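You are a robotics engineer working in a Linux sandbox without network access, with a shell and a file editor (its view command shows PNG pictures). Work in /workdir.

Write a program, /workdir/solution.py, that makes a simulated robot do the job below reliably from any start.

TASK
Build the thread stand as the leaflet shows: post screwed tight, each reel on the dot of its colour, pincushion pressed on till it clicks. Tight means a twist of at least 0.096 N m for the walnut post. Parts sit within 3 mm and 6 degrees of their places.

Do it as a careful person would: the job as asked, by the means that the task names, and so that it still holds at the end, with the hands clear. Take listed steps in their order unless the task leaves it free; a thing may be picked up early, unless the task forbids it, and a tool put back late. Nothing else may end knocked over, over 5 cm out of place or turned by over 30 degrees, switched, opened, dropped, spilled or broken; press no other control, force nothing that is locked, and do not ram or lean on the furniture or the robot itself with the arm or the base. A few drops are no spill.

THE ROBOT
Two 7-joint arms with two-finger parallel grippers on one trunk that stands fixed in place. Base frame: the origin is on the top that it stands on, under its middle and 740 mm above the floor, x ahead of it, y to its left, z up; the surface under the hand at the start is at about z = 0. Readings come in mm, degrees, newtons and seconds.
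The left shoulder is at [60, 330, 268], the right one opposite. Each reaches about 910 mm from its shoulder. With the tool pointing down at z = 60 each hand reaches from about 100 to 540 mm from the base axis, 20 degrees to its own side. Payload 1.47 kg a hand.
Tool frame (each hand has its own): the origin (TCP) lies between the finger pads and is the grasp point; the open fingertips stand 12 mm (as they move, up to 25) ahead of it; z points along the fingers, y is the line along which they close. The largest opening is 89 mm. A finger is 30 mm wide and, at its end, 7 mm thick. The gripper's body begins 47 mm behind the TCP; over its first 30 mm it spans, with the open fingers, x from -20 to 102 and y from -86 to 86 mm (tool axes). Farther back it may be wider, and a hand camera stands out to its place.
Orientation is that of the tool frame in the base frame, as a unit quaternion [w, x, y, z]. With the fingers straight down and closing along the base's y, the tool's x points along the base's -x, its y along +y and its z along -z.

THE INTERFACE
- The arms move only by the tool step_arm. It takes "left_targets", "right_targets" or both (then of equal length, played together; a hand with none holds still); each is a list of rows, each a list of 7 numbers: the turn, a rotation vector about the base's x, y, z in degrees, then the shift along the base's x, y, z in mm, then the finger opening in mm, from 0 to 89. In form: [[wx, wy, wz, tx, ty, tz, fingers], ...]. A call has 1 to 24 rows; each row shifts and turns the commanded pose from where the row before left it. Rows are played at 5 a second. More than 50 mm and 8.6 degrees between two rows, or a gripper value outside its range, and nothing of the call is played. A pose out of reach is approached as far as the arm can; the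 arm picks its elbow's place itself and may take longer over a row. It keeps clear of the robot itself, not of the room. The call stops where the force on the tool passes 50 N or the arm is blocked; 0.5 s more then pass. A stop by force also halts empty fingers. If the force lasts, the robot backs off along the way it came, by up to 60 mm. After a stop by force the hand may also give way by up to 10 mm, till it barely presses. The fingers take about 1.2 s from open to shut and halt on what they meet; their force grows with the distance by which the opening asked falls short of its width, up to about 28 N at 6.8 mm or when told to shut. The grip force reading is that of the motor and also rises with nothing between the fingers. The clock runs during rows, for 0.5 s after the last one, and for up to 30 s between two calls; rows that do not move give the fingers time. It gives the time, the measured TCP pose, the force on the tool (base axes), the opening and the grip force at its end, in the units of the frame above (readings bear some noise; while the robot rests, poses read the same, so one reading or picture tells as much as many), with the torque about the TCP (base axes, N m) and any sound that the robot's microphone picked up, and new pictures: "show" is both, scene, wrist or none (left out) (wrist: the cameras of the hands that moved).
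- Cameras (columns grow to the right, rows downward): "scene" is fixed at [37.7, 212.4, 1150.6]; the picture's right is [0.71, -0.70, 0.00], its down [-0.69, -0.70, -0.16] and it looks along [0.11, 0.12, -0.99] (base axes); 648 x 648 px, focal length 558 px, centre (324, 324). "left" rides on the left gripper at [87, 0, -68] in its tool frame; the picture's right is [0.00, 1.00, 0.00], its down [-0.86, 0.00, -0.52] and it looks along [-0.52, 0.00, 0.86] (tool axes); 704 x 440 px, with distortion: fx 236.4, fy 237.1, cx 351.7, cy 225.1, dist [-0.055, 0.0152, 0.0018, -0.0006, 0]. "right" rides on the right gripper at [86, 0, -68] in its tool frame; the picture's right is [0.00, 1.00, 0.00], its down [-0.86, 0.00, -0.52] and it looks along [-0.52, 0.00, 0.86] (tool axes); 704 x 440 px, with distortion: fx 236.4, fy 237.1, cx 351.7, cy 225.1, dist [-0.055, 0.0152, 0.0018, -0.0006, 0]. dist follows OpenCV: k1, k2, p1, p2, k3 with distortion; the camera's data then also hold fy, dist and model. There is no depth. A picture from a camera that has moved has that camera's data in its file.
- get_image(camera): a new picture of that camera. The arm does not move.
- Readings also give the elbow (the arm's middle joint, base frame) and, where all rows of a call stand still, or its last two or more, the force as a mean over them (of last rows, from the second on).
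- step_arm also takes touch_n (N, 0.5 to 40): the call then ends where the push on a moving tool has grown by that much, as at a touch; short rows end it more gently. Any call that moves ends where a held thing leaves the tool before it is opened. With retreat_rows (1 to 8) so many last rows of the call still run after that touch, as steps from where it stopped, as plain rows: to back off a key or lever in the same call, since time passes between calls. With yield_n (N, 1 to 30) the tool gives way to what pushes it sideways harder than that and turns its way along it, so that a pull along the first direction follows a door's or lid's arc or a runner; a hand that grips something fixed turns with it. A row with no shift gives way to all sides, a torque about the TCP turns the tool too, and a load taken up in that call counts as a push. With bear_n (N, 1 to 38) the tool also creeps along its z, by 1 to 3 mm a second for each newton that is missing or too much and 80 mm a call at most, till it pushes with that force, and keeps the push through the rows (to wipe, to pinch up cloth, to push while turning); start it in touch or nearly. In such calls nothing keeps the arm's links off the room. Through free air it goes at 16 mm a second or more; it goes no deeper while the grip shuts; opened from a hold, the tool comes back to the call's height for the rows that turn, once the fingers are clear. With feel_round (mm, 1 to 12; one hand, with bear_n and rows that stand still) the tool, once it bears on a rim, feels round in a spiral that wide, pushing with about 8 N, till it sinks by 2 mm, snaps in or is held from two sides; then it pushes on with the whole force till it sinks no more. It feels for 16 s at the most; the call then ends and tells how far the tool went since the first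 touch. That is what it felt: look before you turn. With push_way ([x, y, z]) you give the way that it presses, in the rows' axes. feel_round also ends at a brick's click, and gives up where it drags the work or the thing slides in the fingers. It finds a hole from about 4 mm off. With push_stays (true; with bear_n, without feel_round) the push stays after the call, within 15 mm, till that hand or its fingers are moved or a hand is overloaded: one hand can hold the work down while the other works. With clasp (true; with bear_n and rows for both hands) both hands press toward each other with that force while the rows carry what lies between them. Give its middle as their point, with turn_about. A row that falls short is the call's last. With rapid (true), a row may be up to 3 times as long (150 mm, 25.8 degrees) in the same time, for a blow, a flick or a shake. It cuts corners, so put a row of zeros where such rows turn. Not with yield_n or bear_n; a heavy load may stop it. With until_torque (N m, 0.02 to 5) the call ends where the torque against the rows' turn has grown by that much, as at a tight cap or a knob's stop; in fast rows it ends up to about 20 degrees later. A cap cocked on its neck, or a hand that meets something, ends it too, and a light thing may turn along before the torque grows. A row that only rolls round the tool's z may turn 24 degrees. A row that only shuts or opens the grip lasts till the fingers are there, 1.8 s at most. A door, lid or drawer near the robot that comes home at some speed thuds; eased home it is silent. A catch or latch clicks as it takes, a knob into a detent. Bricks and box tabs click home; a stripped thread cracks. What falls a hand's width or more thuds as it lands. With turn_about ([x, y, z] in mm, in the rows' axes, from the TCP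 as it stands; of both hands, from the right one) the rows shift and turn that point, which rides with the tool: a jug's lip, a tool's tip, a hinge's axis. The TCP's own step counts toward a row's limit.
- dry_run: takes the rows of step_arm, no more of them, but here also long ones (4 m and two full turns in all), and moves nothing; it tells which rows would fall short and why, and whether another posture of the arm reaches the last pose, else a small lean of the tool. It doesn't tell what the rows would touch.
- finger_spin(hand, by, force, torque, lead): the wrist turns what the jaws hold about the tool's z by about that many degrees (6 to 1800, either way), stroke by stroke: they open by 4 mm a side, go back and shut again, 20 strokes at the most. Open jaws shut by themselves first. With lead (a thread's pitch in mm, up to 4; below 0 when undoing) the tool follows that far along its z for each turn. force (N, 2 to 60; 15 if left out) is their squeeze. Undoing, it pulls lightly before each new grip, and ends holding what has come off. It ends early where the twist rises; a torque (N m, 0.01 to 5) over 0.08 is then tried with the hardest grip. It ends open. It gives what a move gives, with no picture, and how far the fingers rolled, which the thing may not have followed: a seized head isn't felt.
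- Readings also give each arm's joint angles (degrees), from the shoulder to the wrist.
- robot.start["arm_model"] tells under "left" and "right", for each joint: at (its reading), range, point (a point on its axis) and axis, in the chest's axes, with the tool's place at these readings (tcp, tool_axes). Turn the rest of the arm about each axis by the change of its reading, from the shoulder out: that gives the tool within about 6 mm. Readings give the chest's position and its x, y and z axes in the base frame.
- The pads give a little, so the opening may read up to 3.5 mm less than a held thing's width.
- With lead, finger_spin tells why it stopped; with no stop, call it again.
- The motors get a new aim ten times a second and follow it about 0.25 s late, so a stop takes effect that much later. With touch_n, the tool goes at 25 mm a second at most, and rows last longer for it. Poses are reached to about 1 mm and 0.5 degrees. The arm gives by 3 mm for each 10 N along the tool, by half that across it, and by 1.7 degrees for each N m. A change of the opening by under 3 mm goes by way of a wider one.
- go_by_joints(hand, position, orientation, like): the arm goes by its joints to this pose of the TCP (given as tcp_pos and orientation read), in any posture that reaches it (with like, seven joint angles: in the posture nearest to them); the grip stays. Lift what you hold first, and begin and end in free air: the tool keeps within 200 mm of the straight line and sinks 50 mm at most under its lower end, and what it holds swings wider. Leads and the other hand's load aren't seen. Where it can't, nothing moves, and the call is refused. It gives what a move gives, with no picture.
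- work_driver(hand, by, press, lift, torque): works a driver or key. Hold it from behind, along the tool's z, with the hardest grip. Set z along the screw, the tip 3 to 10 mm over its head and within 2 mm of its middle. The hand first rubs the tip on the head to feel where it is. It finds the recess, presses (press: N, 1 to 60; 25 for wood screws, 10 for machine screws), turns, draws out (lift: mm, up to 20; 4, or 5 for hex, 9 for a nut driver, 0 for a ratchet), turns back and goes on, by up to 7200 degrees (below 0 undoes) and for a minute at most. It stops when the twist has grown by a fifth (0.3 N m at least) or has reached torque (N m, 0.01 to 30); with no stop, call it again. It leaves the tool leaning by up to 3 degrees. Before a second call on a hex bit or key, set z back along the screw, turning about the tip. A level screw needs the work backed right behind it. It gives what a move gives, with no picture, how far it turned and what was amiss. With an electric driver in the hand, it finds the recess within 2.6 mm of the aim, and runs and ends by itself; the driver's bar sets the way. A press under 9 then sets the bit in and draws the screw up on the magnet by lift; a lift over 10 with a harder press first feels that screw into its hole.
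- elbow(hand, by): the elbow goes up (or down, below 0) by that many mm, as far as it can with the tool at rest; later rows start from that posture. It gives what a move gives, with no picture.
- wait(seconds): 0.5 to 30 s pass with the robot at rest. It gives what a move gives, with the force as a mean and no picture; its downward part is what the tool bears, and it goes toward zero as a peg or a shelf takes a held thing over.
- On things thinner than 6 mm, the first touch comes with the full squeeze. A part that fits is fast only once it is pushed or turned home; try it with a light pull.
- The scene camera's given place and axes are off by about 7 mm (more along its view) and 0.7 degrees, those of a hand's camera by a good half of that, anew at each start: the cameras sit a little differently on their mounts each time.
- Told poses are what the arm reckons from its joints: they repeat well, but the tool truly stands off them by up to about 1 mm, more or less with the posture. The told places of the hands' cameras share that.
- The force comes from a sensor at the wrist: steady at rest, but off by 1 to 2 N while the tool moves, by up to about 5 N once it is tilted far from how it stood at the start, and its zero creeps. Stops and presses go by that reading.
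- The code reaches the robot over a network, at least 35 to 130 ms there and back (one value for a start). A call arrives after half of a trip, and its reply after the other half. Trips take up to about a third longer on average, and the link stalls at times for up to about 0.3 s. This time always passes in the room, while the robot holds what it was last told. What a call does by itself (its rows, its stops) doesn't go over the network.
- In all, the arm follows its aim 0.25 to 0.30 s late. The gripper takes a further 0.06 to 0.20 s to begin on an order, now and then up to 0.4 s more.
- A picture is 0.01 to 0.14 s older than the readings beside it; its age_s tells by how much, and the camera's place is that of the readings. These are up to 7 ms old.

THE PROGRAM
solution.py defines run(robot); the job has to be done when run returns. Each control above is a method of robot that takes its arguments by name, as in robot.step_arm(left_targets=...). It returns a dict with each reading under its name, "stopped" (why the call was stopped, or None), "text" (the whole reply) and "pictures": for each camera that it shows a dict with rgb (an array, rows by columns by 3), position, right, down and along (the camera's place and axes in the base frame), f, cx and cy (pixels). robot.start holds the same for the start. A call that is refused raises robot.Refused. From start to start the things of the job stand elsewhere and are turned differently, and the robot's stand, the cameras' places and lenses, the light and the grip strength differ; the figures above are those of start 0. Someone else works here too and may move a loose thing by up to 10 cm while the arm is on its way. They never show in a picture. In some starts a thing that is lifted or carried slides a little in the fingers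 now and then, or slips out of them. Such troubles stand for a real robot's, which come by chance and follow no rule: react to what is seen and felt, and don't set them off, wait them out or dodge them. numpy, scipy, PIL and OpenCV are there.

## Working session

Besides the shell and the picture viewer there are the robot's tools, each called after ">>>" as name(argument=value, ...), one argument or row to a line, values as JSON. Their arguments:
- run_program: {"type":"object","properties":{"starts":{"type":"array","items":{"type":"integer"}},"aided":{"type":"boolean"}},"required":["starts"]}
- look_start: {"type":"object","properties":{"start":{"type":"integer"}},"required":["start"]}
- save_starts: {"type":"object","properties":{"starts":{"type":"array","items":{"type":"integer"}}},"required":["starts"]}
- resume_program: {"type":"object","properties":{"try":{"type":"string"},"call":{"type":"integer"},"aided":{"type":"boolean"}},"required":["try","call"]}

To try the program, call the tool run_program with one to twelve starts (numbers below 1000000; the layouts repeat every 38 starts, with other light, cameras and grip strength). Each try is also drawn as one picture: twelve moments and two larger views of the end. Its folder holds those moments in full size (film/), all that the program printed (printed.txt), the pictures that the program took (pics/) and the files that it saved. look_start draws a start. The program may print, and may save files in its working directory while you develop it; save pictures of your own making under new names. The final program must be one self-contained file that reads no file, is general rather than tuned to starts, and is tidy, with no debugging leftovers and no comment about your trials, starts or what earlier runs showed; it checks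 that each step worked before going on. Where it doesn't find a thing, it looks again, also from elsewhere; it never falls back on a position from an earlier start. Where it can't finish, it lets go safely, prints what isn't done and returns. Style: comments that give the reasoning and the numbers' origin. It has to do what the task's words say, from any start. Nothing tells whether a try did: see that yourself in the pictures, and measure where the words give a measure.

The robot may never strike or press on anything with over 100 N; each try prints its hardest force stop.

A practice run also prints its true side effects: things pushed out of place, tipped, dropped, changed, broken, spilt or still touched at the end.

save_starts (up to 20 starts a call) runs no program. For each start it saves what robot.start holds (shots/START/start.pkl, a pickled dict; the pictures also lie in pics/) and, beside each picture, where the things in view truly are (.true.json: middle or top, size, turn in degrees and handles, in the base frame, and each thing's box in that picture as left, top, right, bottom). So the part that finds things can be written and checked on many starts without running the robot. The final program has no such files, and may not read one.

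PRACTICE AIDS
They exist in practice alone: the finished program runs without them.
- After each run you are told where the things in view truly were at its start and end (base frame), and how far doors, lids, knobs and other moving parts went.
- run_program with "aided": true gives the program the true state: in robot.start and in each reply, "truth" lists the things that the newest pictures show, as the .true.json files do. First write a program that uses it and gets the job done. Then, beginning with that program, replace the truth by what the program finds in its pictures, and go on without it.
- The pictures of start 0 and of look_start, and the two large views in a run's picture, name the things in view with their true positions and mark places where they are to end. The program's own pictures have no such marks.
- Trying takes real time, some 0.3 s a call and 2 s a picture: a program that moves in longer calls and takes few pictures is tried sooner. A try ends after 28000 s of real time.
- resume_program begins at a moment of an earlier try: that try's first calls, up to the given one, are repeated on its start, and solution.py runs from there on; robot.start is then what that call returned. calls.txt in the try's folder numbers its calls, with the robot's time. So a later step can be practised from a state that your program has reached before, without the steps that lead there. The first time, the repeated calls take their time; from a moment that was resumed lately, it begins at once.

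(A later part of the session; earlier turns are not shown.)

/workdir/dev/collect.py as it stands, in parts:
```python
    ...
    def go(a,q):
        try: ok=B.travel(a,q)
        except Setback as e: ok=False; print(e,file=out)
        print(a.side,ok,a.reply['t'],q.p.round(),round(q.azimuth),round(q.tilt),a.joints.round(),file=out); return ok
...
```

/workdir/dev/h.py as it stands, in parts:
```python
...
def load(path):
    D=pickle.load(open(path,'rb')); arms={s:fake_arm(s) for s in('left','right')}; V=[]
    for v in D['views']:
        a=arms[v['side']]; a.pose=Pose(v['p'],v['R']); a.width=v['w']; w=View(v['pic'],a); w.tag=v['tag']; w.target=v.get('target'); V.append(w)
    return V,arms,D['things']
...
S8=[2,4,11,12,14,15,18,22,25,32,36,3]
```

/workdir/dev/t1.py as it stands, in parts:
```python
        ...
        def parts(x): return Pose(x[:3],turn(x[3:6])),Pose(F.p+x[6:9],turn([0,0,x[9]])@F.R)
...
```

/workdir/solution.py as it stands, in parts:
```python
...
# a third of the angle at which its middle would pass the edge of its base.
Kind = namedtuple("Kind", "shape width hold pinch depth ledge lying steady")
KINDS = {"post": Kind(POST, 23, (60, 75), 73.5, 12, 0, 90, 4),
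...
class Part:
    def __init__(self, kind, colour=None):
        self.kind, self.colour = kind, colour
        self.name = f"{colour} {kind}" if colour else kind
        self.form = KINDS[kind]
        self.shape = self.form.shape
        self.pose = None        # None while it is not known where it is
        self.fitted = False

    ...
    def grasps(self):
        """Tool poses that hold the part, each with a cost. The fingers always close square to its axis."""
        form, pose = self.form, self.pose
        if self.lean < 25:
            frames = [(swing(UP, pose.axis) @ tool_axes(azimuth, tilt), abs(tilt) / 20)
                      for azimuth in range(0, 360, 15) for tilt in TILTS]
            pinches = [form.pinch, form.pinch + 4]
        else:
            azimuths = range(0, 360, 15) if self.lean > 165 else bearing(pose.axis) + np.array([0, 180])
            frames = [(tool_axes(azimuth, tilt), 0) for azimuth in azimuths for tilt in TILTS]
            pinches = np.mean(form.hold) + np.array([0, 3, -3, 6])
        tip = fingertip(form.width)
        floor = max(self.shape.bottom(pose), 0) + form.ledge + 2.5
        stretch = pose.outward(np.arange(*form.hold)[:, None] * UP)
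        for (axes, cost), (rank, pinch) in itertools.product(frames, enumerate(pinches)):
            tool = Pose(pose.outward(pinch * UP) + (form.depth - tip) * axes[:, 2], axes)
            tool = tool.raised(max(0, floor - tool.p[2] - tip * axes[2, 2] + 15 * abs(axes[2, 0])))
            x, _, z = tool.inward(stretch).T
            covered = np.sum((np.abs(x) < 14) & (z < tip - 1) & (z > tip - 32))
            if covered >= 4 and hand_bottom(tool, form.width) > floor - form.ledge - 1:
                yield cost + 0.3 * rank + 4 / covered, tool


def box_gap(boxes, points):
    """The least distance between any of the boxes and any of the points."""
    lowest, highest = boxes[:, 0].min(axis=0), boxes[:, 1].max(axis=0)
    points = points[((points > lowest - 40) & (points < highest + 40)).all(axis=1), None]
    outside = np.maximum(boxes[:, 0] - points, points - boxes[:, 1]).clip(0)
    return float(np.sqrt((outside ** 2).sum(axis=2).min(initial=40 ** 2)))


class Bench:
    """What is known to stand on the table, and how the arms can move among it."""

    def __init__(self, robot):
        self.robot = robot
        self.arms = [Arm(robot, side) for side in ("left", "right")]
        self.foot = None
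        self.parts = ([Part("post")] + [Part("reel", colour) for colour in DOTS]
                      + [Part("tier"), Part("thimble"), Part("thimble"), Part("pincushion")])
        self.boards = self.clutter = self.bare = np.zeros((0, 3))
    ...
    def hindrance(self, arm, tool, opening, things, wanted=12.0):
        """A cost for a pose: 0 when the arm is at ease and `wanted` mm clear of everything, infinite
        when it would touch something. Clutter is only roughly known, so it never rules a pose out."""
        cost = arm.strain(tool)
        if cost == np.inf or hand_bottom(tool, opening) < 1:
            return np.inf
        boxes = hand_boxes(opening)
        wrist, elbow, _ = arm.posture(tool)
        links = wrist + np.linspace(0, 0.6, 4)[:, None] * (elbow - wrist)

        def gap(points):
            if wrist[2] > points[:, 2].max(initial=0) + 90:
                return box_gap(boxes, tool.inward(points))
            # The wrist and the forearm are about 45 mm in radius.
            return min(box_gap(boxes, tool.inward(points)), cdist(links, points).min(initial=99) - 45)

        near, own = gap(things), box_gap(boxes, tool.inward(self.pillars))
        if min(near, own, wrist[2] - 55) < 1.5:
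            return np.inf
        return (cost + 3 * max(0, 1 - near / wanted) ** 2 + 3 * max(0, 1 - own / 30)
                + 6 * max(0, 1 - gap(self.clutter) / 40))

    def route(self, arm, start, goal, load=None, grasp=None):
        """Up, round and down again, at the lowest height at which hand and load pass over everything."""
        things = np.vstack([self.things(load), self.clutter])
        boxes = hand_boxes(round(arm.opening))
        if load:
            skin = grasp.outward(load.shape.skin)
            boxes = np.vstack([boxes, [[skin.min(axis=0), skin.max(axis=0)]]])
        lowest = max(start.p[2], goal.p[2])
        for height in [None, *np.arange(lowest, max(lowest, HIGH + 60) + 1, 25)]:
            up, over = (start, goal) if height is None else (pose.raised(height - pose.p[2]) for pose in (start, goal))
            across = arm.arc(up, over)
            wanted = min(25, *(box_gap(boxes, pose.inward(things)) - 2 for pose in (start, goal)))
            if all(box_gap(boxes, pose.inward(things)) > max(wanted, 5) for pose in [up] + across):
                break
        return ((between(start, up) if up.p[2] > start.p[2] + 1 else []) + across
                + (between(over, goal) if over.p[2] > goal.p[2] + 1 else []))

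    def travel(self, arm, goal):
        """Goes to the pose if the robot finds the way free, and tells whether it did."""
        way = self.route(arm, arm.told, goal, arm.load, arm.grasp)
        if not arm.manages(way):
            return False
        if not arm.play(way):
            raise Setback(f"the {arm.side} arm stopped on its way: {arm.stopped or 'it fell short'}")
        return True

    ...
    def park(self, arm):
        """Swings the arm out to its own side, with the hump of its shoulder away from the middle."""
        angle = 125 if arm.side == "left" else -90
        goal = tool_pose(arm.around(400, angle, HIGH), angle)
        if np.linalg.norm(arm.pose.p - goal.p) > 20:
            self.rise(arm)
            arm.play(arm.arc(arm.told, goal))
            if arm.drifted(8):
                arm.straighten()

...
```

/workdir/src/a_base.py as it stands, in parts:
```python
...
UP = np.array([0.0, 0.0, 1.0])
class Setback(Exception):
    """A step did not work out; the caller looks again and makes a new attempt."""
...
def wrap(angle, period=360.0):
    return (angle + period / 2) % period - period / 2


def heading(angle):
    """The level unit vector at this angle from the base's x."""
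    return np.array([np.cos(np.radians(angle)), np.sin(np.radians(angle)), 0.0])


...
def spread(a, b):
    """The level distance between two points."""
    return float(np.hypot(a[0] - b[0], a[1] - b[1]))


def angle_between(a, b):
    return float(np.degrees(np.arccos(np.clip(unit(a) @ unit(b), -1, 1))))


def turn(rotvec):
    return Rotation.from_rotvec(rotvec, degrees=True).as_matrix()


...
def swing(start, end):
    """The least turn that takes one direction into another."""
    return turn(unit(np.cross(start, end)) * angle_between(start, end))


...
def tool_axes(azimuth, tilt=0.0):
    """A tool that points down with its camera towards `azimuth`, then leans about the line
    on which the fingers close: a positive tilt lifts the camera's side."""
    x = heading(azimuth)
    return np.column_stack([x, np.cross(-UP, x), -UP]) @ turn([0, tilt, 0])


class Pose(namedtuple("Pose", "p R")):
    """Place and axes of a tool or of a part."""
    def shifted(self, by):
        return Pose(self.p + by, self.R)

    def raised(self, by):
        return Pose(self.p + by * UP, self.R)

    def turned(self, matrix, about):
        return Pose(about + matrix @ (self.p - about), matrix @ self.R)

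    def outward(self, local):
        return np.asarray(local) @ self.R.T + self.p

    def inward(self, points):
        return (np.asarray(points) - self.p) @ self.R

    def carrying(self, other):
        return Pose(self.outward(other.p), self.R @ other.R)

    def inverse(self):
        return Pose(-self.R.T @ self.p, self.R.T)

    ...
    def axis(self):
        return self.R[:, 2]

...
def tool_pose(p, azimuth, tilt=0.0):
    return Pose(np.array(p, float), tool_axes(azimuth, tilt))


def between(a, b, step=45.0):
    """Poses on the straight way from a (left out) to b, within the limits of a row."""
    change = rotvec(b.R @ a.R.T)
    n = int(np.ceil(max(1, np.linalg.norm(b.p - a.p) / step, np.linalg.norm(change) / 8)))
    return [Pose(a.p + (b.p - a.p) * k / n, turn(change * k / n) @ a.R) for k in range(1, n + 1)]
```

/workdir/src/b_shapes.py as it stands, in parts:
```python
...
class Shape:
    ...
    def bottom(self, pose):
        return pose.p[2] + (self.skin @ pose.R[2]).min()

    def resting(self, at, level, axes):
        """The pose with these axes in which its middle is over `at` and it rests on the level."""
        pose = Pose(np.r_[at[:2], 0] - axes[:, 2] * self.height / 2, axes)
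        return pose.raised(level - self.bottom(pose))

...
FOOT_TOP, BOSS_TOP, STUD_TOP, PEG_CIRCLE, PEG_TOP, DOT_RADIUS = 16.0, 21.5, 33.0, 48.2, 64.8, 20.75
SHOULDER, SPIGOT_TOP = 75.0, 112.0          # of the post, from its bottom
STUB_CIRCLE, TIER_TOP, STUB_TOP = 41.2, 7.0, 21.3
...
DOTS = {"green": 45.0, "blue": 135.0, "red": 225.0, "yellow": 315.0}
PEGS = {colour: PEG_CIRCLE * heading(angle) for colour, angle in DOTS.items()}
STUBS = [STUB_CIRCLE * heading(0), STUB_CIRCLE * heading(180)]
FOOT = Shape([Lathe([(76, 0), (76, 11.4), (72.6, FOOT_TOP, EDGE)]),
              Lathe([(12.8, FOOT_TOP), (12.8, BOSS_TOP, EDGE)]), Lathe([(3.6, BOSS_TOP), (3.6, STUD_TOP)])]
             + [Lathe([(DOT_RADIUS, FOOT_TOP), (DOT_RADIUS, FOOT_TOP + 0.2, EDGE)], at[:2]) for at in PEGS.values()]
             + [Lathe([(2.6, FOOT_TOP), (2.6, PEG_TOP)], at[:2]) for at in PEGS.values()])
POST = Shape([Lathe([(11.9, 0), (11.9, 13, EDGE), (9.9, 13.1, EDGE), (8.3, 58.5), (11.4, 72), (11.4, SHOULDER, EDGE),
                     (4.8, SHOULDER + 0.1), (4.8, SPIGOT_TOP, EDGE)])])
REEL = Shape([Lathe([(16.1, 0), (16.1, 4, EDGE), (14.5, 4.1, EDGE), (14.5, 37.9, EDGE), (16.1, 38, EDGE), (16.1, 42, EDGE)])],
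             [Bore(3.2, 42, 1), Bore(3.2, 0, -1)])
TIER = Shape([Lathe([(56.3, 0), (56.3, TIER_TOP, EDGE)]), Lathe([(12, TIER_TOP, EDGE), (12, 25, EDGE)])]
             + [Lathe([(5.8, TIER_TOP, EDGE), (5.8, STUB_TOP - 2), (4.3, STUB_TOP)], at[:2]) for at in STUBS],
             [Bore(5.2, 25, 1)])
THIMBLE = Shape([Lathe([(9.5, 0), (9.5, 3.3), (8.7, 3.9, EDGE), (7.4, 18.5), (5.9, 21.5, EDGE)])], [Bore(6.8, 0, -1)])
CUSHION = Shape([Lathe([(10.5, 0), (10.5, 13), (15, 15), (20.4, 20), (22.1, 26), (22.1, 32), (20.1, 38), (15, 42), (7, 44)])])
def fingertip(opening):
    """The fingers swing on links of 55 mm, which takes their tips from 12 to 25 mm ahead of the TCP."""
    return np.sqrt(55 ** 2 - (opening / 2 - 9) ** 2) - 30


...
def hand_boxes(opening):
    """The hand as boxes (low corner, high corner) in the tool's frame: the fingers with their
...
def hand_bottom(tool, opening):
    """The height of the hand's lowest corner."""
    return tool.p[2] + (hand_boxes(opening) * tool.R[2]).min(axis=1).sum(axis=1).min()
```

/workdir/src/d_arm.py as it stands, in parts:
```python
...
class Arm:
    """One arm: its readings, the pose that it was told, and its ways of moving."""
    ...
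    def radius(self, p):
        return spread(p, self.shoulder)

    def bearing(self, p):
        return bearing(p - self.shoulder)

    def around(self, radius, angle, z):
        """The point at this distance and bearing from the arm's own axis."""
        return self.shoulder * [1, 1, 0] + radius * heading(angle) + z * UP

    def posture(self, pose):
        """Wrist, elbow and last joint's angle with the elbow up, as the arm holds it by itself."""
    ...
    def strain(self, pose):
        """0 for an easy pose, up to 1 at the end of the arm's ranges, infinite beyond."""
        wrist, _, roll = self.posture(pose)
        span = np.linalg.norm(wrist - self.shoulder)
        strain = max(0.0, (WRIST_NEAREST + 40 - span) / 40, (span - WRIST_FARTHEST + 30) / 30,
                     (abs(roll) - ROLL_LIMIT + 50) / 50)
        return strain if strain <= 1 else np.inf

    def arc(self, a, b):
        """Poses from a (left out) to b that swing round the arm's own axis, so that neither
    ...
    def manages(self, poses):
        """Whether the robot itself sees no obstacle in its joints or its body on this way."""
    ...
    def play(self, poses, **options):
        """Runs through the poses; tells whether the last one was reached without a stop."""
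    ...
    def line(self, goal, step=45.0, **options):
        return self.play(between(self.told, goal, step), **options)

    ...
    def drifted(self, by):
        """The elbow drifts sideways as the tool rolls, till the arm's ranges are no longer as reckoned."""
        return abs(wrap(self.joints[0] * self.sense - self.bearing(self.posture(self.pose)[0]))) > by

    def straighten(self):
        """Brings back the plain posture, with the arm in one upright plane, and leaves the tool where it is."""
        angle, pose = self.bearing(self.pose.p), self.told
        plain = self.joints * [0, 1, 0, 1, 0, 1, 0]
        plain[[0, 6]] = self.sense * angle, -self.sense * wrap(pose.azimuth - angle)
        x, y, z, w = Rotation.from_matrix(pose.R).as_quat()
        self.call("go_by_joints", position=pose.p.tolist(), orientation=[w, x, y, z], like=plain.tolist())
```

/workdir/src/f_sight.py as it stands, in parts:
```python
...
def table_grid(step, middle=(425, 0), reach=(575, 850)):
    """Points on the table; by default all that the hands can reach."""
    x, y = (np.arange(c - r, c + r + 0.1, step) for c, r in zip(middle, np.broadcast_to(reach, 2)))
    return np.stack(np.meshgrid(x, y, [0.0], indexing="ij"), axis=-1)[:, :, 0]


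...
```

```bash
cd /workdir/dev && python - <<'E'
from h import *
R=sum([pickle.load(open(f'/tmp/R{s}.pkl','rb')) for s in S8],[])
im=np.full((600,600,3),255,np.uint8); P=lambda t:(int(300+t[1]*350),int(400-t[2]*350))
cv2.line(im,(300,0),(300,600),(200,)*3); cv2.line(im,(0,400),(600,400),(200,)*3)
for kind,c in (('reel',(0,0,255)),('pincushion',(255,0,0)),('post',(120,60,0)),('tier',(200,160,0)),('thimble',(0,160,0))):
    good={}
    for r in R:
        if r['kind']==kind==r['near'] and r['d']<12:
            k=(r['s'],*np.round(r['m'][:2]/25))
            if k not in good or r['sc']>good[k]['sc']: good[k]=r
    T=np.array([r['tone'] for r in good.values()])
    for t in T: cv2.circle(im,P(t),4,c,-1)
    print(kind,len(T),T.min(0),np.median(T,0),T.max(0))
Image.fromarray(im).save('/tmp/a.png')
E
```

```text
reel 48 [-1.24 -0.29 -0.36] [-0.64 -0.03  0.02] [0.06 0.63 0.71]
pincushion 12 [-0.49  0.23 -0.07] [-0.24  0.26  0.05] [-0.07  0.35  0.18]
post 12 [-1.36  0.18 -0.3 ] [-1.03  0.24 -0.17] [-0.88  0.34 -0.07]
tier 16 [-0.14 -0.07 -0.03] [ 0.01 -0.03  0.08] [0.15 0.02 0.13]
thimble 24 [-0.48 -0.12 -0.02] [ 0.02 -0.07  0.2 ] [0.29 0.02 0.31]
```

View /tmp/a.png

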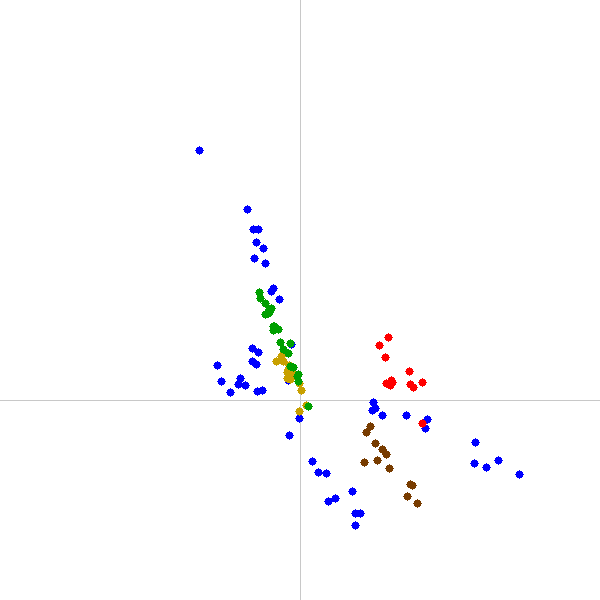

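```bash
cd /workdir && cat > src/e_bench.py <<'E'


# ---------------------------------------------------------------- the bench and the ways over it

# width: between the pads. hold: the stretch of the axis that the pads may take. pinch: the height
# aimed at, which the fingertips pass by `depth`. ledge: what the fingers must stay above.
# lying: the axis' lean when it has fallen over. steady: a lean from which it surely falls upright,
# half of the angle at which its middle would pass the edge of its base.
Kind = namedtuple("Kind", "shape width hold pinch depth ledge lying steady")
KINDS = {"foot": Kind(FOOT, 7, (23, 33), 29, 5, BOSS_TOP, None, 0),
         "post": Kind(POST, 23, (60, 75), 73.5, 12, 0, 90, 6),
         "reel": Kind(REEL, 32, (4, 42), 32, 12, 0, 90, 18),
         "tier": Kind(TIER, 24, (8, 25), 18, 8, TIER_TOP, None, 18),
         "thimble": Kind(THIMBLE, 17, (4, 19), 13, 8, 0, 98, 21),
         "pincushion": Kind(CUSHION, 44, (22, 36), 29, 11, 0, 70, 11)}
BOARD_TOP = 8.0
THREAD_START = 27.0     # the post's underside when it rests on the stud, four turns short of the boss
HIGH = 330.0            # the leaflet, the tallest thing on the table, stands 265 mm high
FINGER_ROOM = 16.0      # how much wider than a part the fingers stand when they come and go
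# The camera meets the table at a tilt of -30 degrees, the wrist at 63.
TILTS = (0, -10, 10, -18, 18, -28, 28, 40, 50, 60)


class Part:
    """A part, and its place in the stand: at `place` in the frame of `base`, on a pin that stands `pin` higher."""

    def __init__(self, kind, base=None, place=None, pin=None, colour=None):
        self.kind, self.base, self.place, self.pin, self.colour = kind, base, place, pin, colour
        self.name = f"{colour} {kind}" if colour else kind
        self.form = KINDS[kind]
        self.shape = self.form.shape
        self.pose = None        # None while it is not known where it is
        self.fitted = base is None

    @property
    def middle(self):
        return self.shape.middle(self.pose)

    @property
    def lean(self):
        return angle_between(self.pose.axis, UP)

    @property
    def opening(self):
        return self.form.width + FINGER_ROOM

    @property
    def seat(self):
        base = self.base.pose if self.base.fitted else self.base.seat
        return Pose(base.outward(self.place), base.R)

    def grasps(self):
        """Tool poses that hold the part, each with a cost. The fingers always close square to its axis."""
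        form, pose = self.form, self.pose
        if self.lean < 25:
            frames = [(swing(UP, pose.axis) @ tool_axes(azimuth, tilt), abs(tilt) / 25)
                      for azimuth in range(0, 360, 15) for tilt in TILTS]
            pinches = [form.pinch, form.pinch + 4]
        else:
            azimuths = range(0, 360, 15) if self.lean > 165 else bearing(pose.axis) + np.array([0, 180])
            frames = [(tool_axes(azimuth, tilt), 0) for azimuth in azimuths for tilt in TILTS]
            pinches = np.mean(form.hold) + np.array([0, 3, -3, 6])
        tip = fingertip(form.width)
        floor = max(self.shape.bottom(pose), 0) + form.ledge + 2.5
        stretch = pose.outward(np.arange(*form.hold)[:, None] * UP)
        for (axes, cost), (rank, pinch) in itertools.product(frames, enumerate(pinches)):
            tool = Pose(pose.outward(pinch * UP) + (form.depth - tip) * axes[:, 2], axes)
            tool = tool.raised(max(0, floor - tool.p[2] - tip * axes[2, 2] + 15 * abs(axes[2, 0])))
            x, _, z = tool.inward(stretch).T
            covered = np.sum((np.abs(x) < 14) & (z < tip - 1) & (z > tip - 32))
            if covered >= 4 and hand_bottom(tool, form.width) > floor - form.ledge - 1:
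                yield cost + 0.3 * rank + 4 / covered, tool

    def held_by(self, tool):
        """Its pose in the tool's frame. A reel's ends are alike, so the handier one counts as its top."""
        grasp = tool.inverse().carrying(self.pose)
        if self.kind == "reel" and grasp.axis @ tool_axes(0, np.mean(TILTS))[2] < 0:
            return grasp.turned(turn(180 * grasp.R[:, 0]), self.shape.middle(grasp))
        return grasp

    def mountings(self, grasp):
        """Tool poses that have the part, held so, in its seat."""
        seat, tilt = self.seat, np.degrees(np.arctan2(grasp.axis[0], -grasp.axis[2]))
        if self.kind == "tier":
            ends = [seat.turned(turn(spin * UP), seat.p) for spin in (0, 180)]
            return [end.carrying(grasp.inverse()) for end in ends]
        frames = [tool_axes(azimuth, round(tilt)) for azimuth in range(0, 360, 10) if -32 < tilt < 65]
        frames = [swing(axes @ grasp.axis, UP) @ axes for axes in frames]
        return [Pose(seat.p - axes @ grasp.p, axes) for axes in frames]

    def settings(self, grasp, spot):
        """Tool poses that stand the part, held so, on the table, each with a cost. A part that is
        upside down is laid on its side, since the hand can't turn it farther at one go."""
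        upright = np.degrees(np.arctan2(grasp.axis[0], -grasp.axis[2]))
        upright = TILTS[-1] / 2 + wrap(upright - TILTS[-1] / 2)
        tilt = np.clip(upright, min(TILTS), max(TILTS))
        lean = abs(upright - tilt)
        if lean <= self.form.steady:
            cost = 2 * lean / self.form.steady
        elif self.lean > 140 and abs(lean - self.form.lying) < 25:
            cost = abs(lean - self.form.lying) / 10
        else:
            return []
        ends = [self.shape.resting(spot, 0, tool_axes(azimuth, round(tilt)) @ grasp.R) for azimuth in range(0, 360, 20)]
        return [(cost, end.carrying(grasp.inverse())) for end in ends]


def box_gap(boxes, points):
    """The least distance between any of the boxes and any of the points."""
    lowest, highest = boxes[:, 0].min(axis=0), boxes[:, 1].max(axis=0)
    points = points[((points > lowest - 40) & (points < highest + 40)).all(axis=1), None]
    outside = np.maximum(boxes[:, 0] - points, points - boxes[:, 1]).clip(0)
    return float(np.sqrt((outside ** 2).sum(axis=2).min(initial=40 ** 2)))


def arm_gap(arm, tool, boxes, points):
    """How near the hand, the wrist and the forearm (about 45 mm in radius) come to the points."""
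    wrist, elbow, _ = arm.posture(tool)
    gap = box_gap(boxes, tool.inward(points))
    if wrist[2] > points[:, 2].max(initial=0) + 90:
        return gap
    return min(gap, cdist(wrist + np.linspace(0, 0.6, 4)[:, None] * (elbow - wrist), points).min(initial=99) - 45)


def hover(tool):
    """Where the hand stops on its way to a pose, to look: the fingers are then out of the line of sight."""
    return tool.shifted(40 * UP - 60 * tool.axis)


class Bench:
    """What is known to stand on the table, and how the arms can move among it."""

    def __init__(self, robot):
        self.robot = robot
        self.arms = [Arm(robot, side) for side in ("left", "right")]
        self.foot = foot = Part("foot")
        self.post = Part("post", foot, THREAD_START * UP, STUD_TOP - THREAD_START)
        shoulder = BOSS_TOP + SHOULDER
        self.tier = tier = Part("tier", foot, shoulder * UP, SPIGOT_TOP - SHOULDER)
        self.cushion = Part("pincushion", tier, TIER.height * UP, SPIGOT_TOP - SHOULDER - TIER.height)
        # In the leaflet's order.
        self.parts = [foot, self.post,
                      *[Part("reel", foot, PEGS[colour] + FOOT_TOP * UP, PEG_TOP - FOOT_TOP, colour) for colour in DOTS],
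                      tier, *[Part("thimble", tier, stub + TIER_TOP * UP, STUB_TOP - TIER_TOP) for stub in STUBS],
                      self.cushion]
        self.top = self.bare = self.boards = self.clutter = np.zeros((0, 3))
        self.pillars = np.vstack([pillar.skin(14) for pillar in self.arms[0].pillars])

    def standing(self, without=None):
        """The parts that are known to be on the table or on the stand."""
        skip = [without] + [arm.load for arm in self.arms]
        return [part for part in self.parts if part.pose and part not in skip]

    def things(self, without=None):
        return np.vstack([part.pose.outward(part.shape.skin) for part in self.standing(without)] + [self.boards])

    def hindrance(self, arm, tool, opening, things, wanted=12.0):
        """A cost for a pose: 0 when the arm is at ease and `wanted` mm clear of everything, infinite
        when it would touch something. Clutter is only roughly known, so it never rules a pose out."""
        cost = max(arm.strain(tool), arm.strain(hover(tool)))
        if cost == np.inf or hand_bottom(tool, opening) < 1 or arm.posture(tool)[0][2] < 56:
            return np.inf
        boxes = hand_boxes(opening)
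        near, own = arm_gap(arm, tool, boxes, things), box_gap(boxes, tool.inward(self.pillars))
        if min(near, own) < 1.5:
            return np.inf
        return (cost + 3 * max(0, 1 - near / wanted) ** 2 + 3 * max(0, 1 - own / 30)
                + 6 * max(0, 1 - arm_gap(arm, tool, boxes, self.clutter) / 40))

    def ranked(self, arm, part, choices, things):
        """The (cost, tool pose) choices that are free of obstacles, best first."""
        costed = [(cost + self.hindrance(arm, tool, part.opening, things), tool) for cost, tool in choices]
        return sorted([choice for choice in costed if choice[0] < np.inf], key=lambda choice: choice[0])

    def mountings(self, arm, part, grasp):
        return self.ranked(arm, part, [(0, tool) for tool in part.mountings(grasp)], self.things(part))

    def spots(self, part):
        """Places on the bare table, well away from everything, from which an arm that can mount the
        part takes it with ease; the nearer ones first."""
        grasp = tool_pose((part.form.pinch + 12) * UP, 0).inverse()
        spins = range(0, 180, 30) if part.kind == "tier" else [0]
        costs = [min([cost for spin in spins for cost, _ in self.mountings(arm, part, Pose(grasp.p, turn(spin * UP) @ grasp.R))],
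                     default=np.inf) for arm in self.arms]
        builders = [arm for arm, cost in zip(self.arms, costs) if cost <= min(costs) + 1]
        grid = table_grid(20).reshape(-1, 3)
        radii = np.array([np.linalg.norm((grid - arm.shoulder)[:, :2], axis=1) for arm in builders])
        grid = grid[((radii > 270) & (radii < 570)).any(axis=0)]
        bare, reach = cKDTree(self.bare), part.shape.radius + 25
        for angle in range(0, 360, 45):
            grid = grid[bare.query(grid + reach * heading(angle))[0] < 4]
        others = np.vstack([self.things(part), self.pillars, self.clutter])
        room = cKDTree(others[:, :2]).query(grid[:, :2])[0] - part.shape.radius
        order = np.argsort(np.linalg.norm(grid - part.middle, axis=1) + 6 * (75 - room).clip(0))
        spots = []
        for spot in grid[order][room[order] > 25]:
            if all(spread(spot, other) > 75 for other in spots):
                spots.append(spot)
        return spots[:20]

    def settings(self, arm, part, grasp, spots):
        """Poses that set the held part down on one of the first spots that this arm can serve."""
        things, found = self.things(part), []
        for spot in spots:
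            choices = self.ranked(arm, part, part.settings(grasp, spot), things)
            found += [(cost + spread(spot, part.middle) / 400, tool) for cost, tool in choices[:2]]
            if sum(cost < 3 for cost, _ in found) >= 6:
                break
        return sorted(found, key=lambda choice: choice[0])

    def transfers(self, arm, part, puts_for):
        """(cost, pick, put) for the ways in which this arm can take the part and put it somewhere,
        best first. puts_for(grasp) gives the ranked puts; grasps that differ only by a turn about the
        part's axis share them."""
        known, found = {}, []
        for cost, pick in self.ranked(arm, part, part.grasps(), self.things(part)):
            if len(found) > 60 and cost > min(option[0] for option in found) + 1.5:
                break
            grasp = part.held_by(pick)
            key = tuple(np.r_[grasp.p, 30 * (grasp.R.ravel() if part.kind == "tier" else grasp.axis)].round())
            if key not in known:
                known[key] = puts_for(grasp)[:8]
            found += [(cost + more, pick, put) for more, put in known[key]]
        return sorted(found, key=lambda option: option[0])

    def route(self, arm, start, goal):
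        """Up, round and down again, at the lowest height at which hand and load pass over
        everything; so a part that slips out has not far to fall."""
        things = np.vstack([self.things(), self.clutter])
        boxes = hand_boxes(round(arm.opening))
        if arm.load:
            skin = arm.grasp.outward(arm.load.shape.skin)
            boxes = np.vstack([boxes, [[skin.min(axis=0), skin.max(axis=0)]]])
        wanted = max(5, min(25, *(arm_gap(arm, pose, boxes, things) - 2 for pose in (start, goal))))
        lowest = max(start.p[2], goal.p[2])
        for height in np.arange(lowest, max(lowest, HIGH + 60) + 1, 25):
            up, over = (pose.raised(height - pose.p[2]) for pose in (start, goal))
            across = arm.arc(up, over)
            if all(arm_gap(arm, pose, boxes, things) > wanted for pose in [up] + across):
                break
        return ((between(start, up) if up.p[2] > start.p[2] + 1 else []) + across
                + (between(over, goal) if over.p[2] > goal.p[2] + 1 else []))

    def reaches(self, arm, tool):
        """Whether the robot, which knows its own body best, can come down to this pose."""
        return arm.manages(self.route(arm, arm.told, hover(tool)) + between(hover(tool), tool))

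    def travel(self, arm, goal):
        """Goes to the pose if the robot finds the way free, and tells whether it did."""
        way = self.route(arm, arm.told, goal)
        if not arm.manages(way):
            return False
        if not arm.play(way):
            raise Setback(f"the {arm.side} arm stopped on its way: {arm.stopped or 'it fell short'}")
        return True

    def rise(self, arm, angle=None, radius=None):
        """Takes the hand up to where it can swing freely, then round to this bearing, and the arm
        into its plain posture."""
        here = arm.bearing(arm.told.p)
        roll = np.clip(wrap(arm.told.azimuth - here), -140, 140)
        ready = tool_pose(arm.around(np.clip(arm.radius(arm.told.p), 330, 480), here, HIGH), here + roll)
        for lift in (HIGH - arm.told.p[2], 120, 60, 0):
            way = between(arm.told, arm.told.raised(max(lift, 0)))
            way += arm.arc(way[-1], ready)
            if arm.manages(way):
                break
        arm.play(way)
        if angle is not None:
            way = arm.arc(arm.told, tool_pose(arm.around(radius or arm.radius(ready.p), angle, HIGH), angle))
            if arm.drifted(8) and not arm.manages(way):
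                arm.straighten()
            arm.play(way)
        if arm.drifted(8):
            arm.straighten()

    def park(self, arm):
        """Swings the arm out to its own side, with the hump of its shoulder away from the middle
        and stretched so far that its upper arm does not lean back over the table."""
        angle = 125 if arm.side == "left" else -90
        if np.linalg.norm(arm.pose.p - arm.around(500, angle, HIGH)) > 20:
            self.rise(arm, angle, 500)

    def use(self, arm, point):
        """Gets the other arm out of the way, and this one ready to work at the point."""
        for other in self.arms:
            if other is not arm:
                self.park(other)
        angle = arm.bearing(point)
        if arm.drifted(30) or abs(angle - arm.bearing(arm.told.p)) > 60:
            self.rise(arm, np.clip(angle, -125, 125))
E
cat > dev/plan.py <<'E'
# offline planner test on the true layouts
from h import *
import json,time
def things(s):
    T={}
    for f in glob.glob(f'/workdir/shots/{s}/pics/*.true.json')+glob.glob(f'/workdir/runs/00[78]_start{s}/data.pkl'):
        d=json.load(open(f))['things'] if f.endswith('json') else pickle.load(open(f,'rb'))['things']
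        for t in [t for t in d if 'size' in t]:
            if not any(k[0]==t['name'] and spread(k[1],t['centre'])<10 for k in T): T[(t['name'],tuple(t['centre']))]=t
    return list(T.values())
def bench(s,cls=None):
    st=pickle.load(open(f'/workdir/shots/{s}/start.pkl','rb')); B=(cls or Bench)(types.SimpleNamespace(start=st)); T=things(s)
    g=table_grid(4).reshape(-1,3); brd=np.zeros(len(g),bool); cl=brd.copy()
    for t in T:
        n=t['name'].split()[-1]; P=Pose(np.array([*t['centre'][:2],0.]),turn([0,0,t['yaw']])); l=np.abs(P.inward(g))
        if n=='board': brd|=(l[:,0]<t['size'][0]/2)&(l[:,1]<t['size'][1]/2)
        elif n=='leaflet':
            cl|=(l[:,0]<t['size'][0]/2+20)&(l[:,1]<t['size'][1]/2+30)
        elif n in KINDS:
            p=next(p for p in B.parts if p.kind==n and p.pose is None); lv=8 if t['foot_top_z'][0]>5 else 0
            ax=P.R if t['tilt']<20 else P.R@turn([0,KINDS[n].lying,0])
            p.pose=p.shape.resting(P.p,lv,ax)
    B.boards=g[brd]+8*UP; c=g[cl]; c=c[((c[:,:2]-c[0,:2])%24==0).all(1)]; B.clutter=(c[:,None]+np.linspace(20,265,8)[:,None]*UP).reshape(-1,3)
    B.bare=g[~brd&~cl&(g[:,0]>-20)&(g[:,0]<(950 if B.foot.pose.p[0]>400 else 700))&(np.abs(g[:,1])<(380 if B.foot.pose.p[0]>400 else 700))]; B.top=g
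    return B
def desc(a,t): return f"r{a.radius(t.p):.0f} roll{wrap(t.azimuth-a.bearing(t.p)):.0f} t{t.tilt:.0f}"
if __name__=='__main__':
  for s in map(int,sys.argv[1:]):
    B=bench(s); t0=time.time(); o=[]
    for p in B.parts[1:]:
        for k in range(3):
            if p.pose is None: o.append(p.name[:4]+'?'); break
            best=min([(*op[0],a) for a in B.arms if (op:=B.transfers(a,p,lambda g:B.mountings(a,p,g)))],key=lambda q:q[0],default=None)
            if best and (best[0]<4.5 or k):
                c,pick,put,a=best; o.append(f"{p.name[:4]}:{a.side[0]}{c:.1f}"+(f"[{desc(a,pick)}>{desc(a,put)}]" if c>2 else '')); break
            sp=B.spots(p)
            b2=min([(*op[0],a) for a in B.arms if (op:=B.transfers(a,p,lambda g:B.settings(a,p,g,sp)))],key=lambda q:q[0],default=None)
            if not b2: o.append(f"{p.name[:4]}:FAIL({len(sp)},{best and round(best[0],1)})"); break
            c,pick,put,a=b2; q=put.carrying(p.held_by(pick)); o.append(f"({best and round(best[0],1)})stage:{a.side[0]}{c:.1f}[{desc(a,pick)}>{desc(a,put)} {q.p[:2].round()} lean{angle_between(q.axis,UP):.0f}]")
            p.pose=Pose(q.p*[1,1,0],np.eye(3))
        else: o.append('LOOP')
        p.pose=p.seat; p.fitted=True
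        if p.kind=='post': p.pose=p.pose.raised(-5.5)
    print(s,f'{time.time()-t0:.0f}s',*o,flush=True)
E
cd dev && (python plan.py 0 11 16 5 28 > /tmp/p1.txt 2>&1 & python plan.py 2 14 35 36 25 > /tmp/p2.txt 2>&1; wait); cat /tmp/p1.txt /tmp/p2.txt
```

```text
0 14s post:l0.5 gree:l0.6 blue:l0.6 red :l4.3[r254 roll-34 t-28>r179 roll91 t-28] yell:l0.6 tier:l0.3 thim:l0.9 thim:l1.1 pinc:l0.3
11 15s post:l0.7 gree:l0.6 blue:l0.6 red :r3.5[r832 roll17 t50>r529 roll-59 t50] yell:l0.6 tier:l0.3 thim:FAIL(20,None) thim:l1.6 pinc:l0.3
16 19s post:l0.5 gree:l0.6 blue:l1.6 (None)stage:l2.9[r407 roll-57 t-28>r387 roll-48 t60 [390. 111.] lean2] red :r0.9 yell:l0.6 tier:l0.3 thim:l0.9 thim:FAIL(20,None) pinc:l0.3
5 30s post:r1.0 gree:l0.6 blue:r0.6 red :r1.3 (None)stage:l0.4[r434 roll61 t0>r434 roll-108 t0 [330. -10.] lean0] (None)stage:l0.3[r434 roll-113 t0>r434 roll-108 t0 [330. -10.] lean0] (None)stage:l0.3[r434 roll-113 t0>r434 roll-108 t0 [330. -10.] lean0] LOOP tier:r1.6 thim:l1.4 thim:l0.9 pinc:r0.7
28 13s post:l0.3 gree:l0.6 blue:l0.6 red :l3.5[r338 roll-44 t28>r203 roll-84 t28] yell:l1.3 tier:l0.3 thim:l1.6 thim:l0.9 pinc:r0.3
2 19s post:r2.2[r839 roll-1 t40>r512 roll-32 t40] gree:l0.6 blue:l1.8 red :l0.6 yell:r0.6 tier:r0.3 thim:l1.6 thim:l2.4[r528 roll150 t-10>r553 roll-116 t-10] pinc:r1.4
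14 16s post:r0.3 gree:l0.6 blue:r1.1 red :r0.6 yell:l0.6 tier:l0.8 thim:r1.6 thim:r3.1[r523 roll100 t-10>r264 roll28 t-10] pinc:r0.3
35 26s post:r2.2[r839 roll-1 t40>r508 roll-33 t40] gree:l0.6 blue:r0.6 red :l0.6 yell:l0.6 tier:r4.0[r823 roll-9 t40>r512 roll72 t40] thim:l1.1 thim:l3.0[r537 roll149 t-18>r545 roll-95 t-18] pinc:l0.3
36 14s post:r3.2[r874 roll3 t50>r538 roll-29 t50] gree:l0.6 blue:r0.6 red :l0.6 yell:r0.6 tier:r0.8 thim:r1.5 thim:l0.9 pinc:r2.7[r852 roll-1 t50>r538 roll-29 t50]
25 27s post:r1.0 gree:l0.6 blue:r1.3 red :r1.3 (None)stage:l0.3[r415 roll63 t0>r444 roll99 t0 [290. -50.] lean0] (None)stage:l0.2[r444 roll89 t0>r444 roll99 t0 [290. -50.] lean0] (None)stage:l0.2[r444 roll89 t0>r444 roll99 t0 [290. -50.] lean0] LOOP tier:r1.6 thim:l2.6[r230 roll22 t-10>r636 roll77 t-10] thim:r1.9 pinc:r0.7
```

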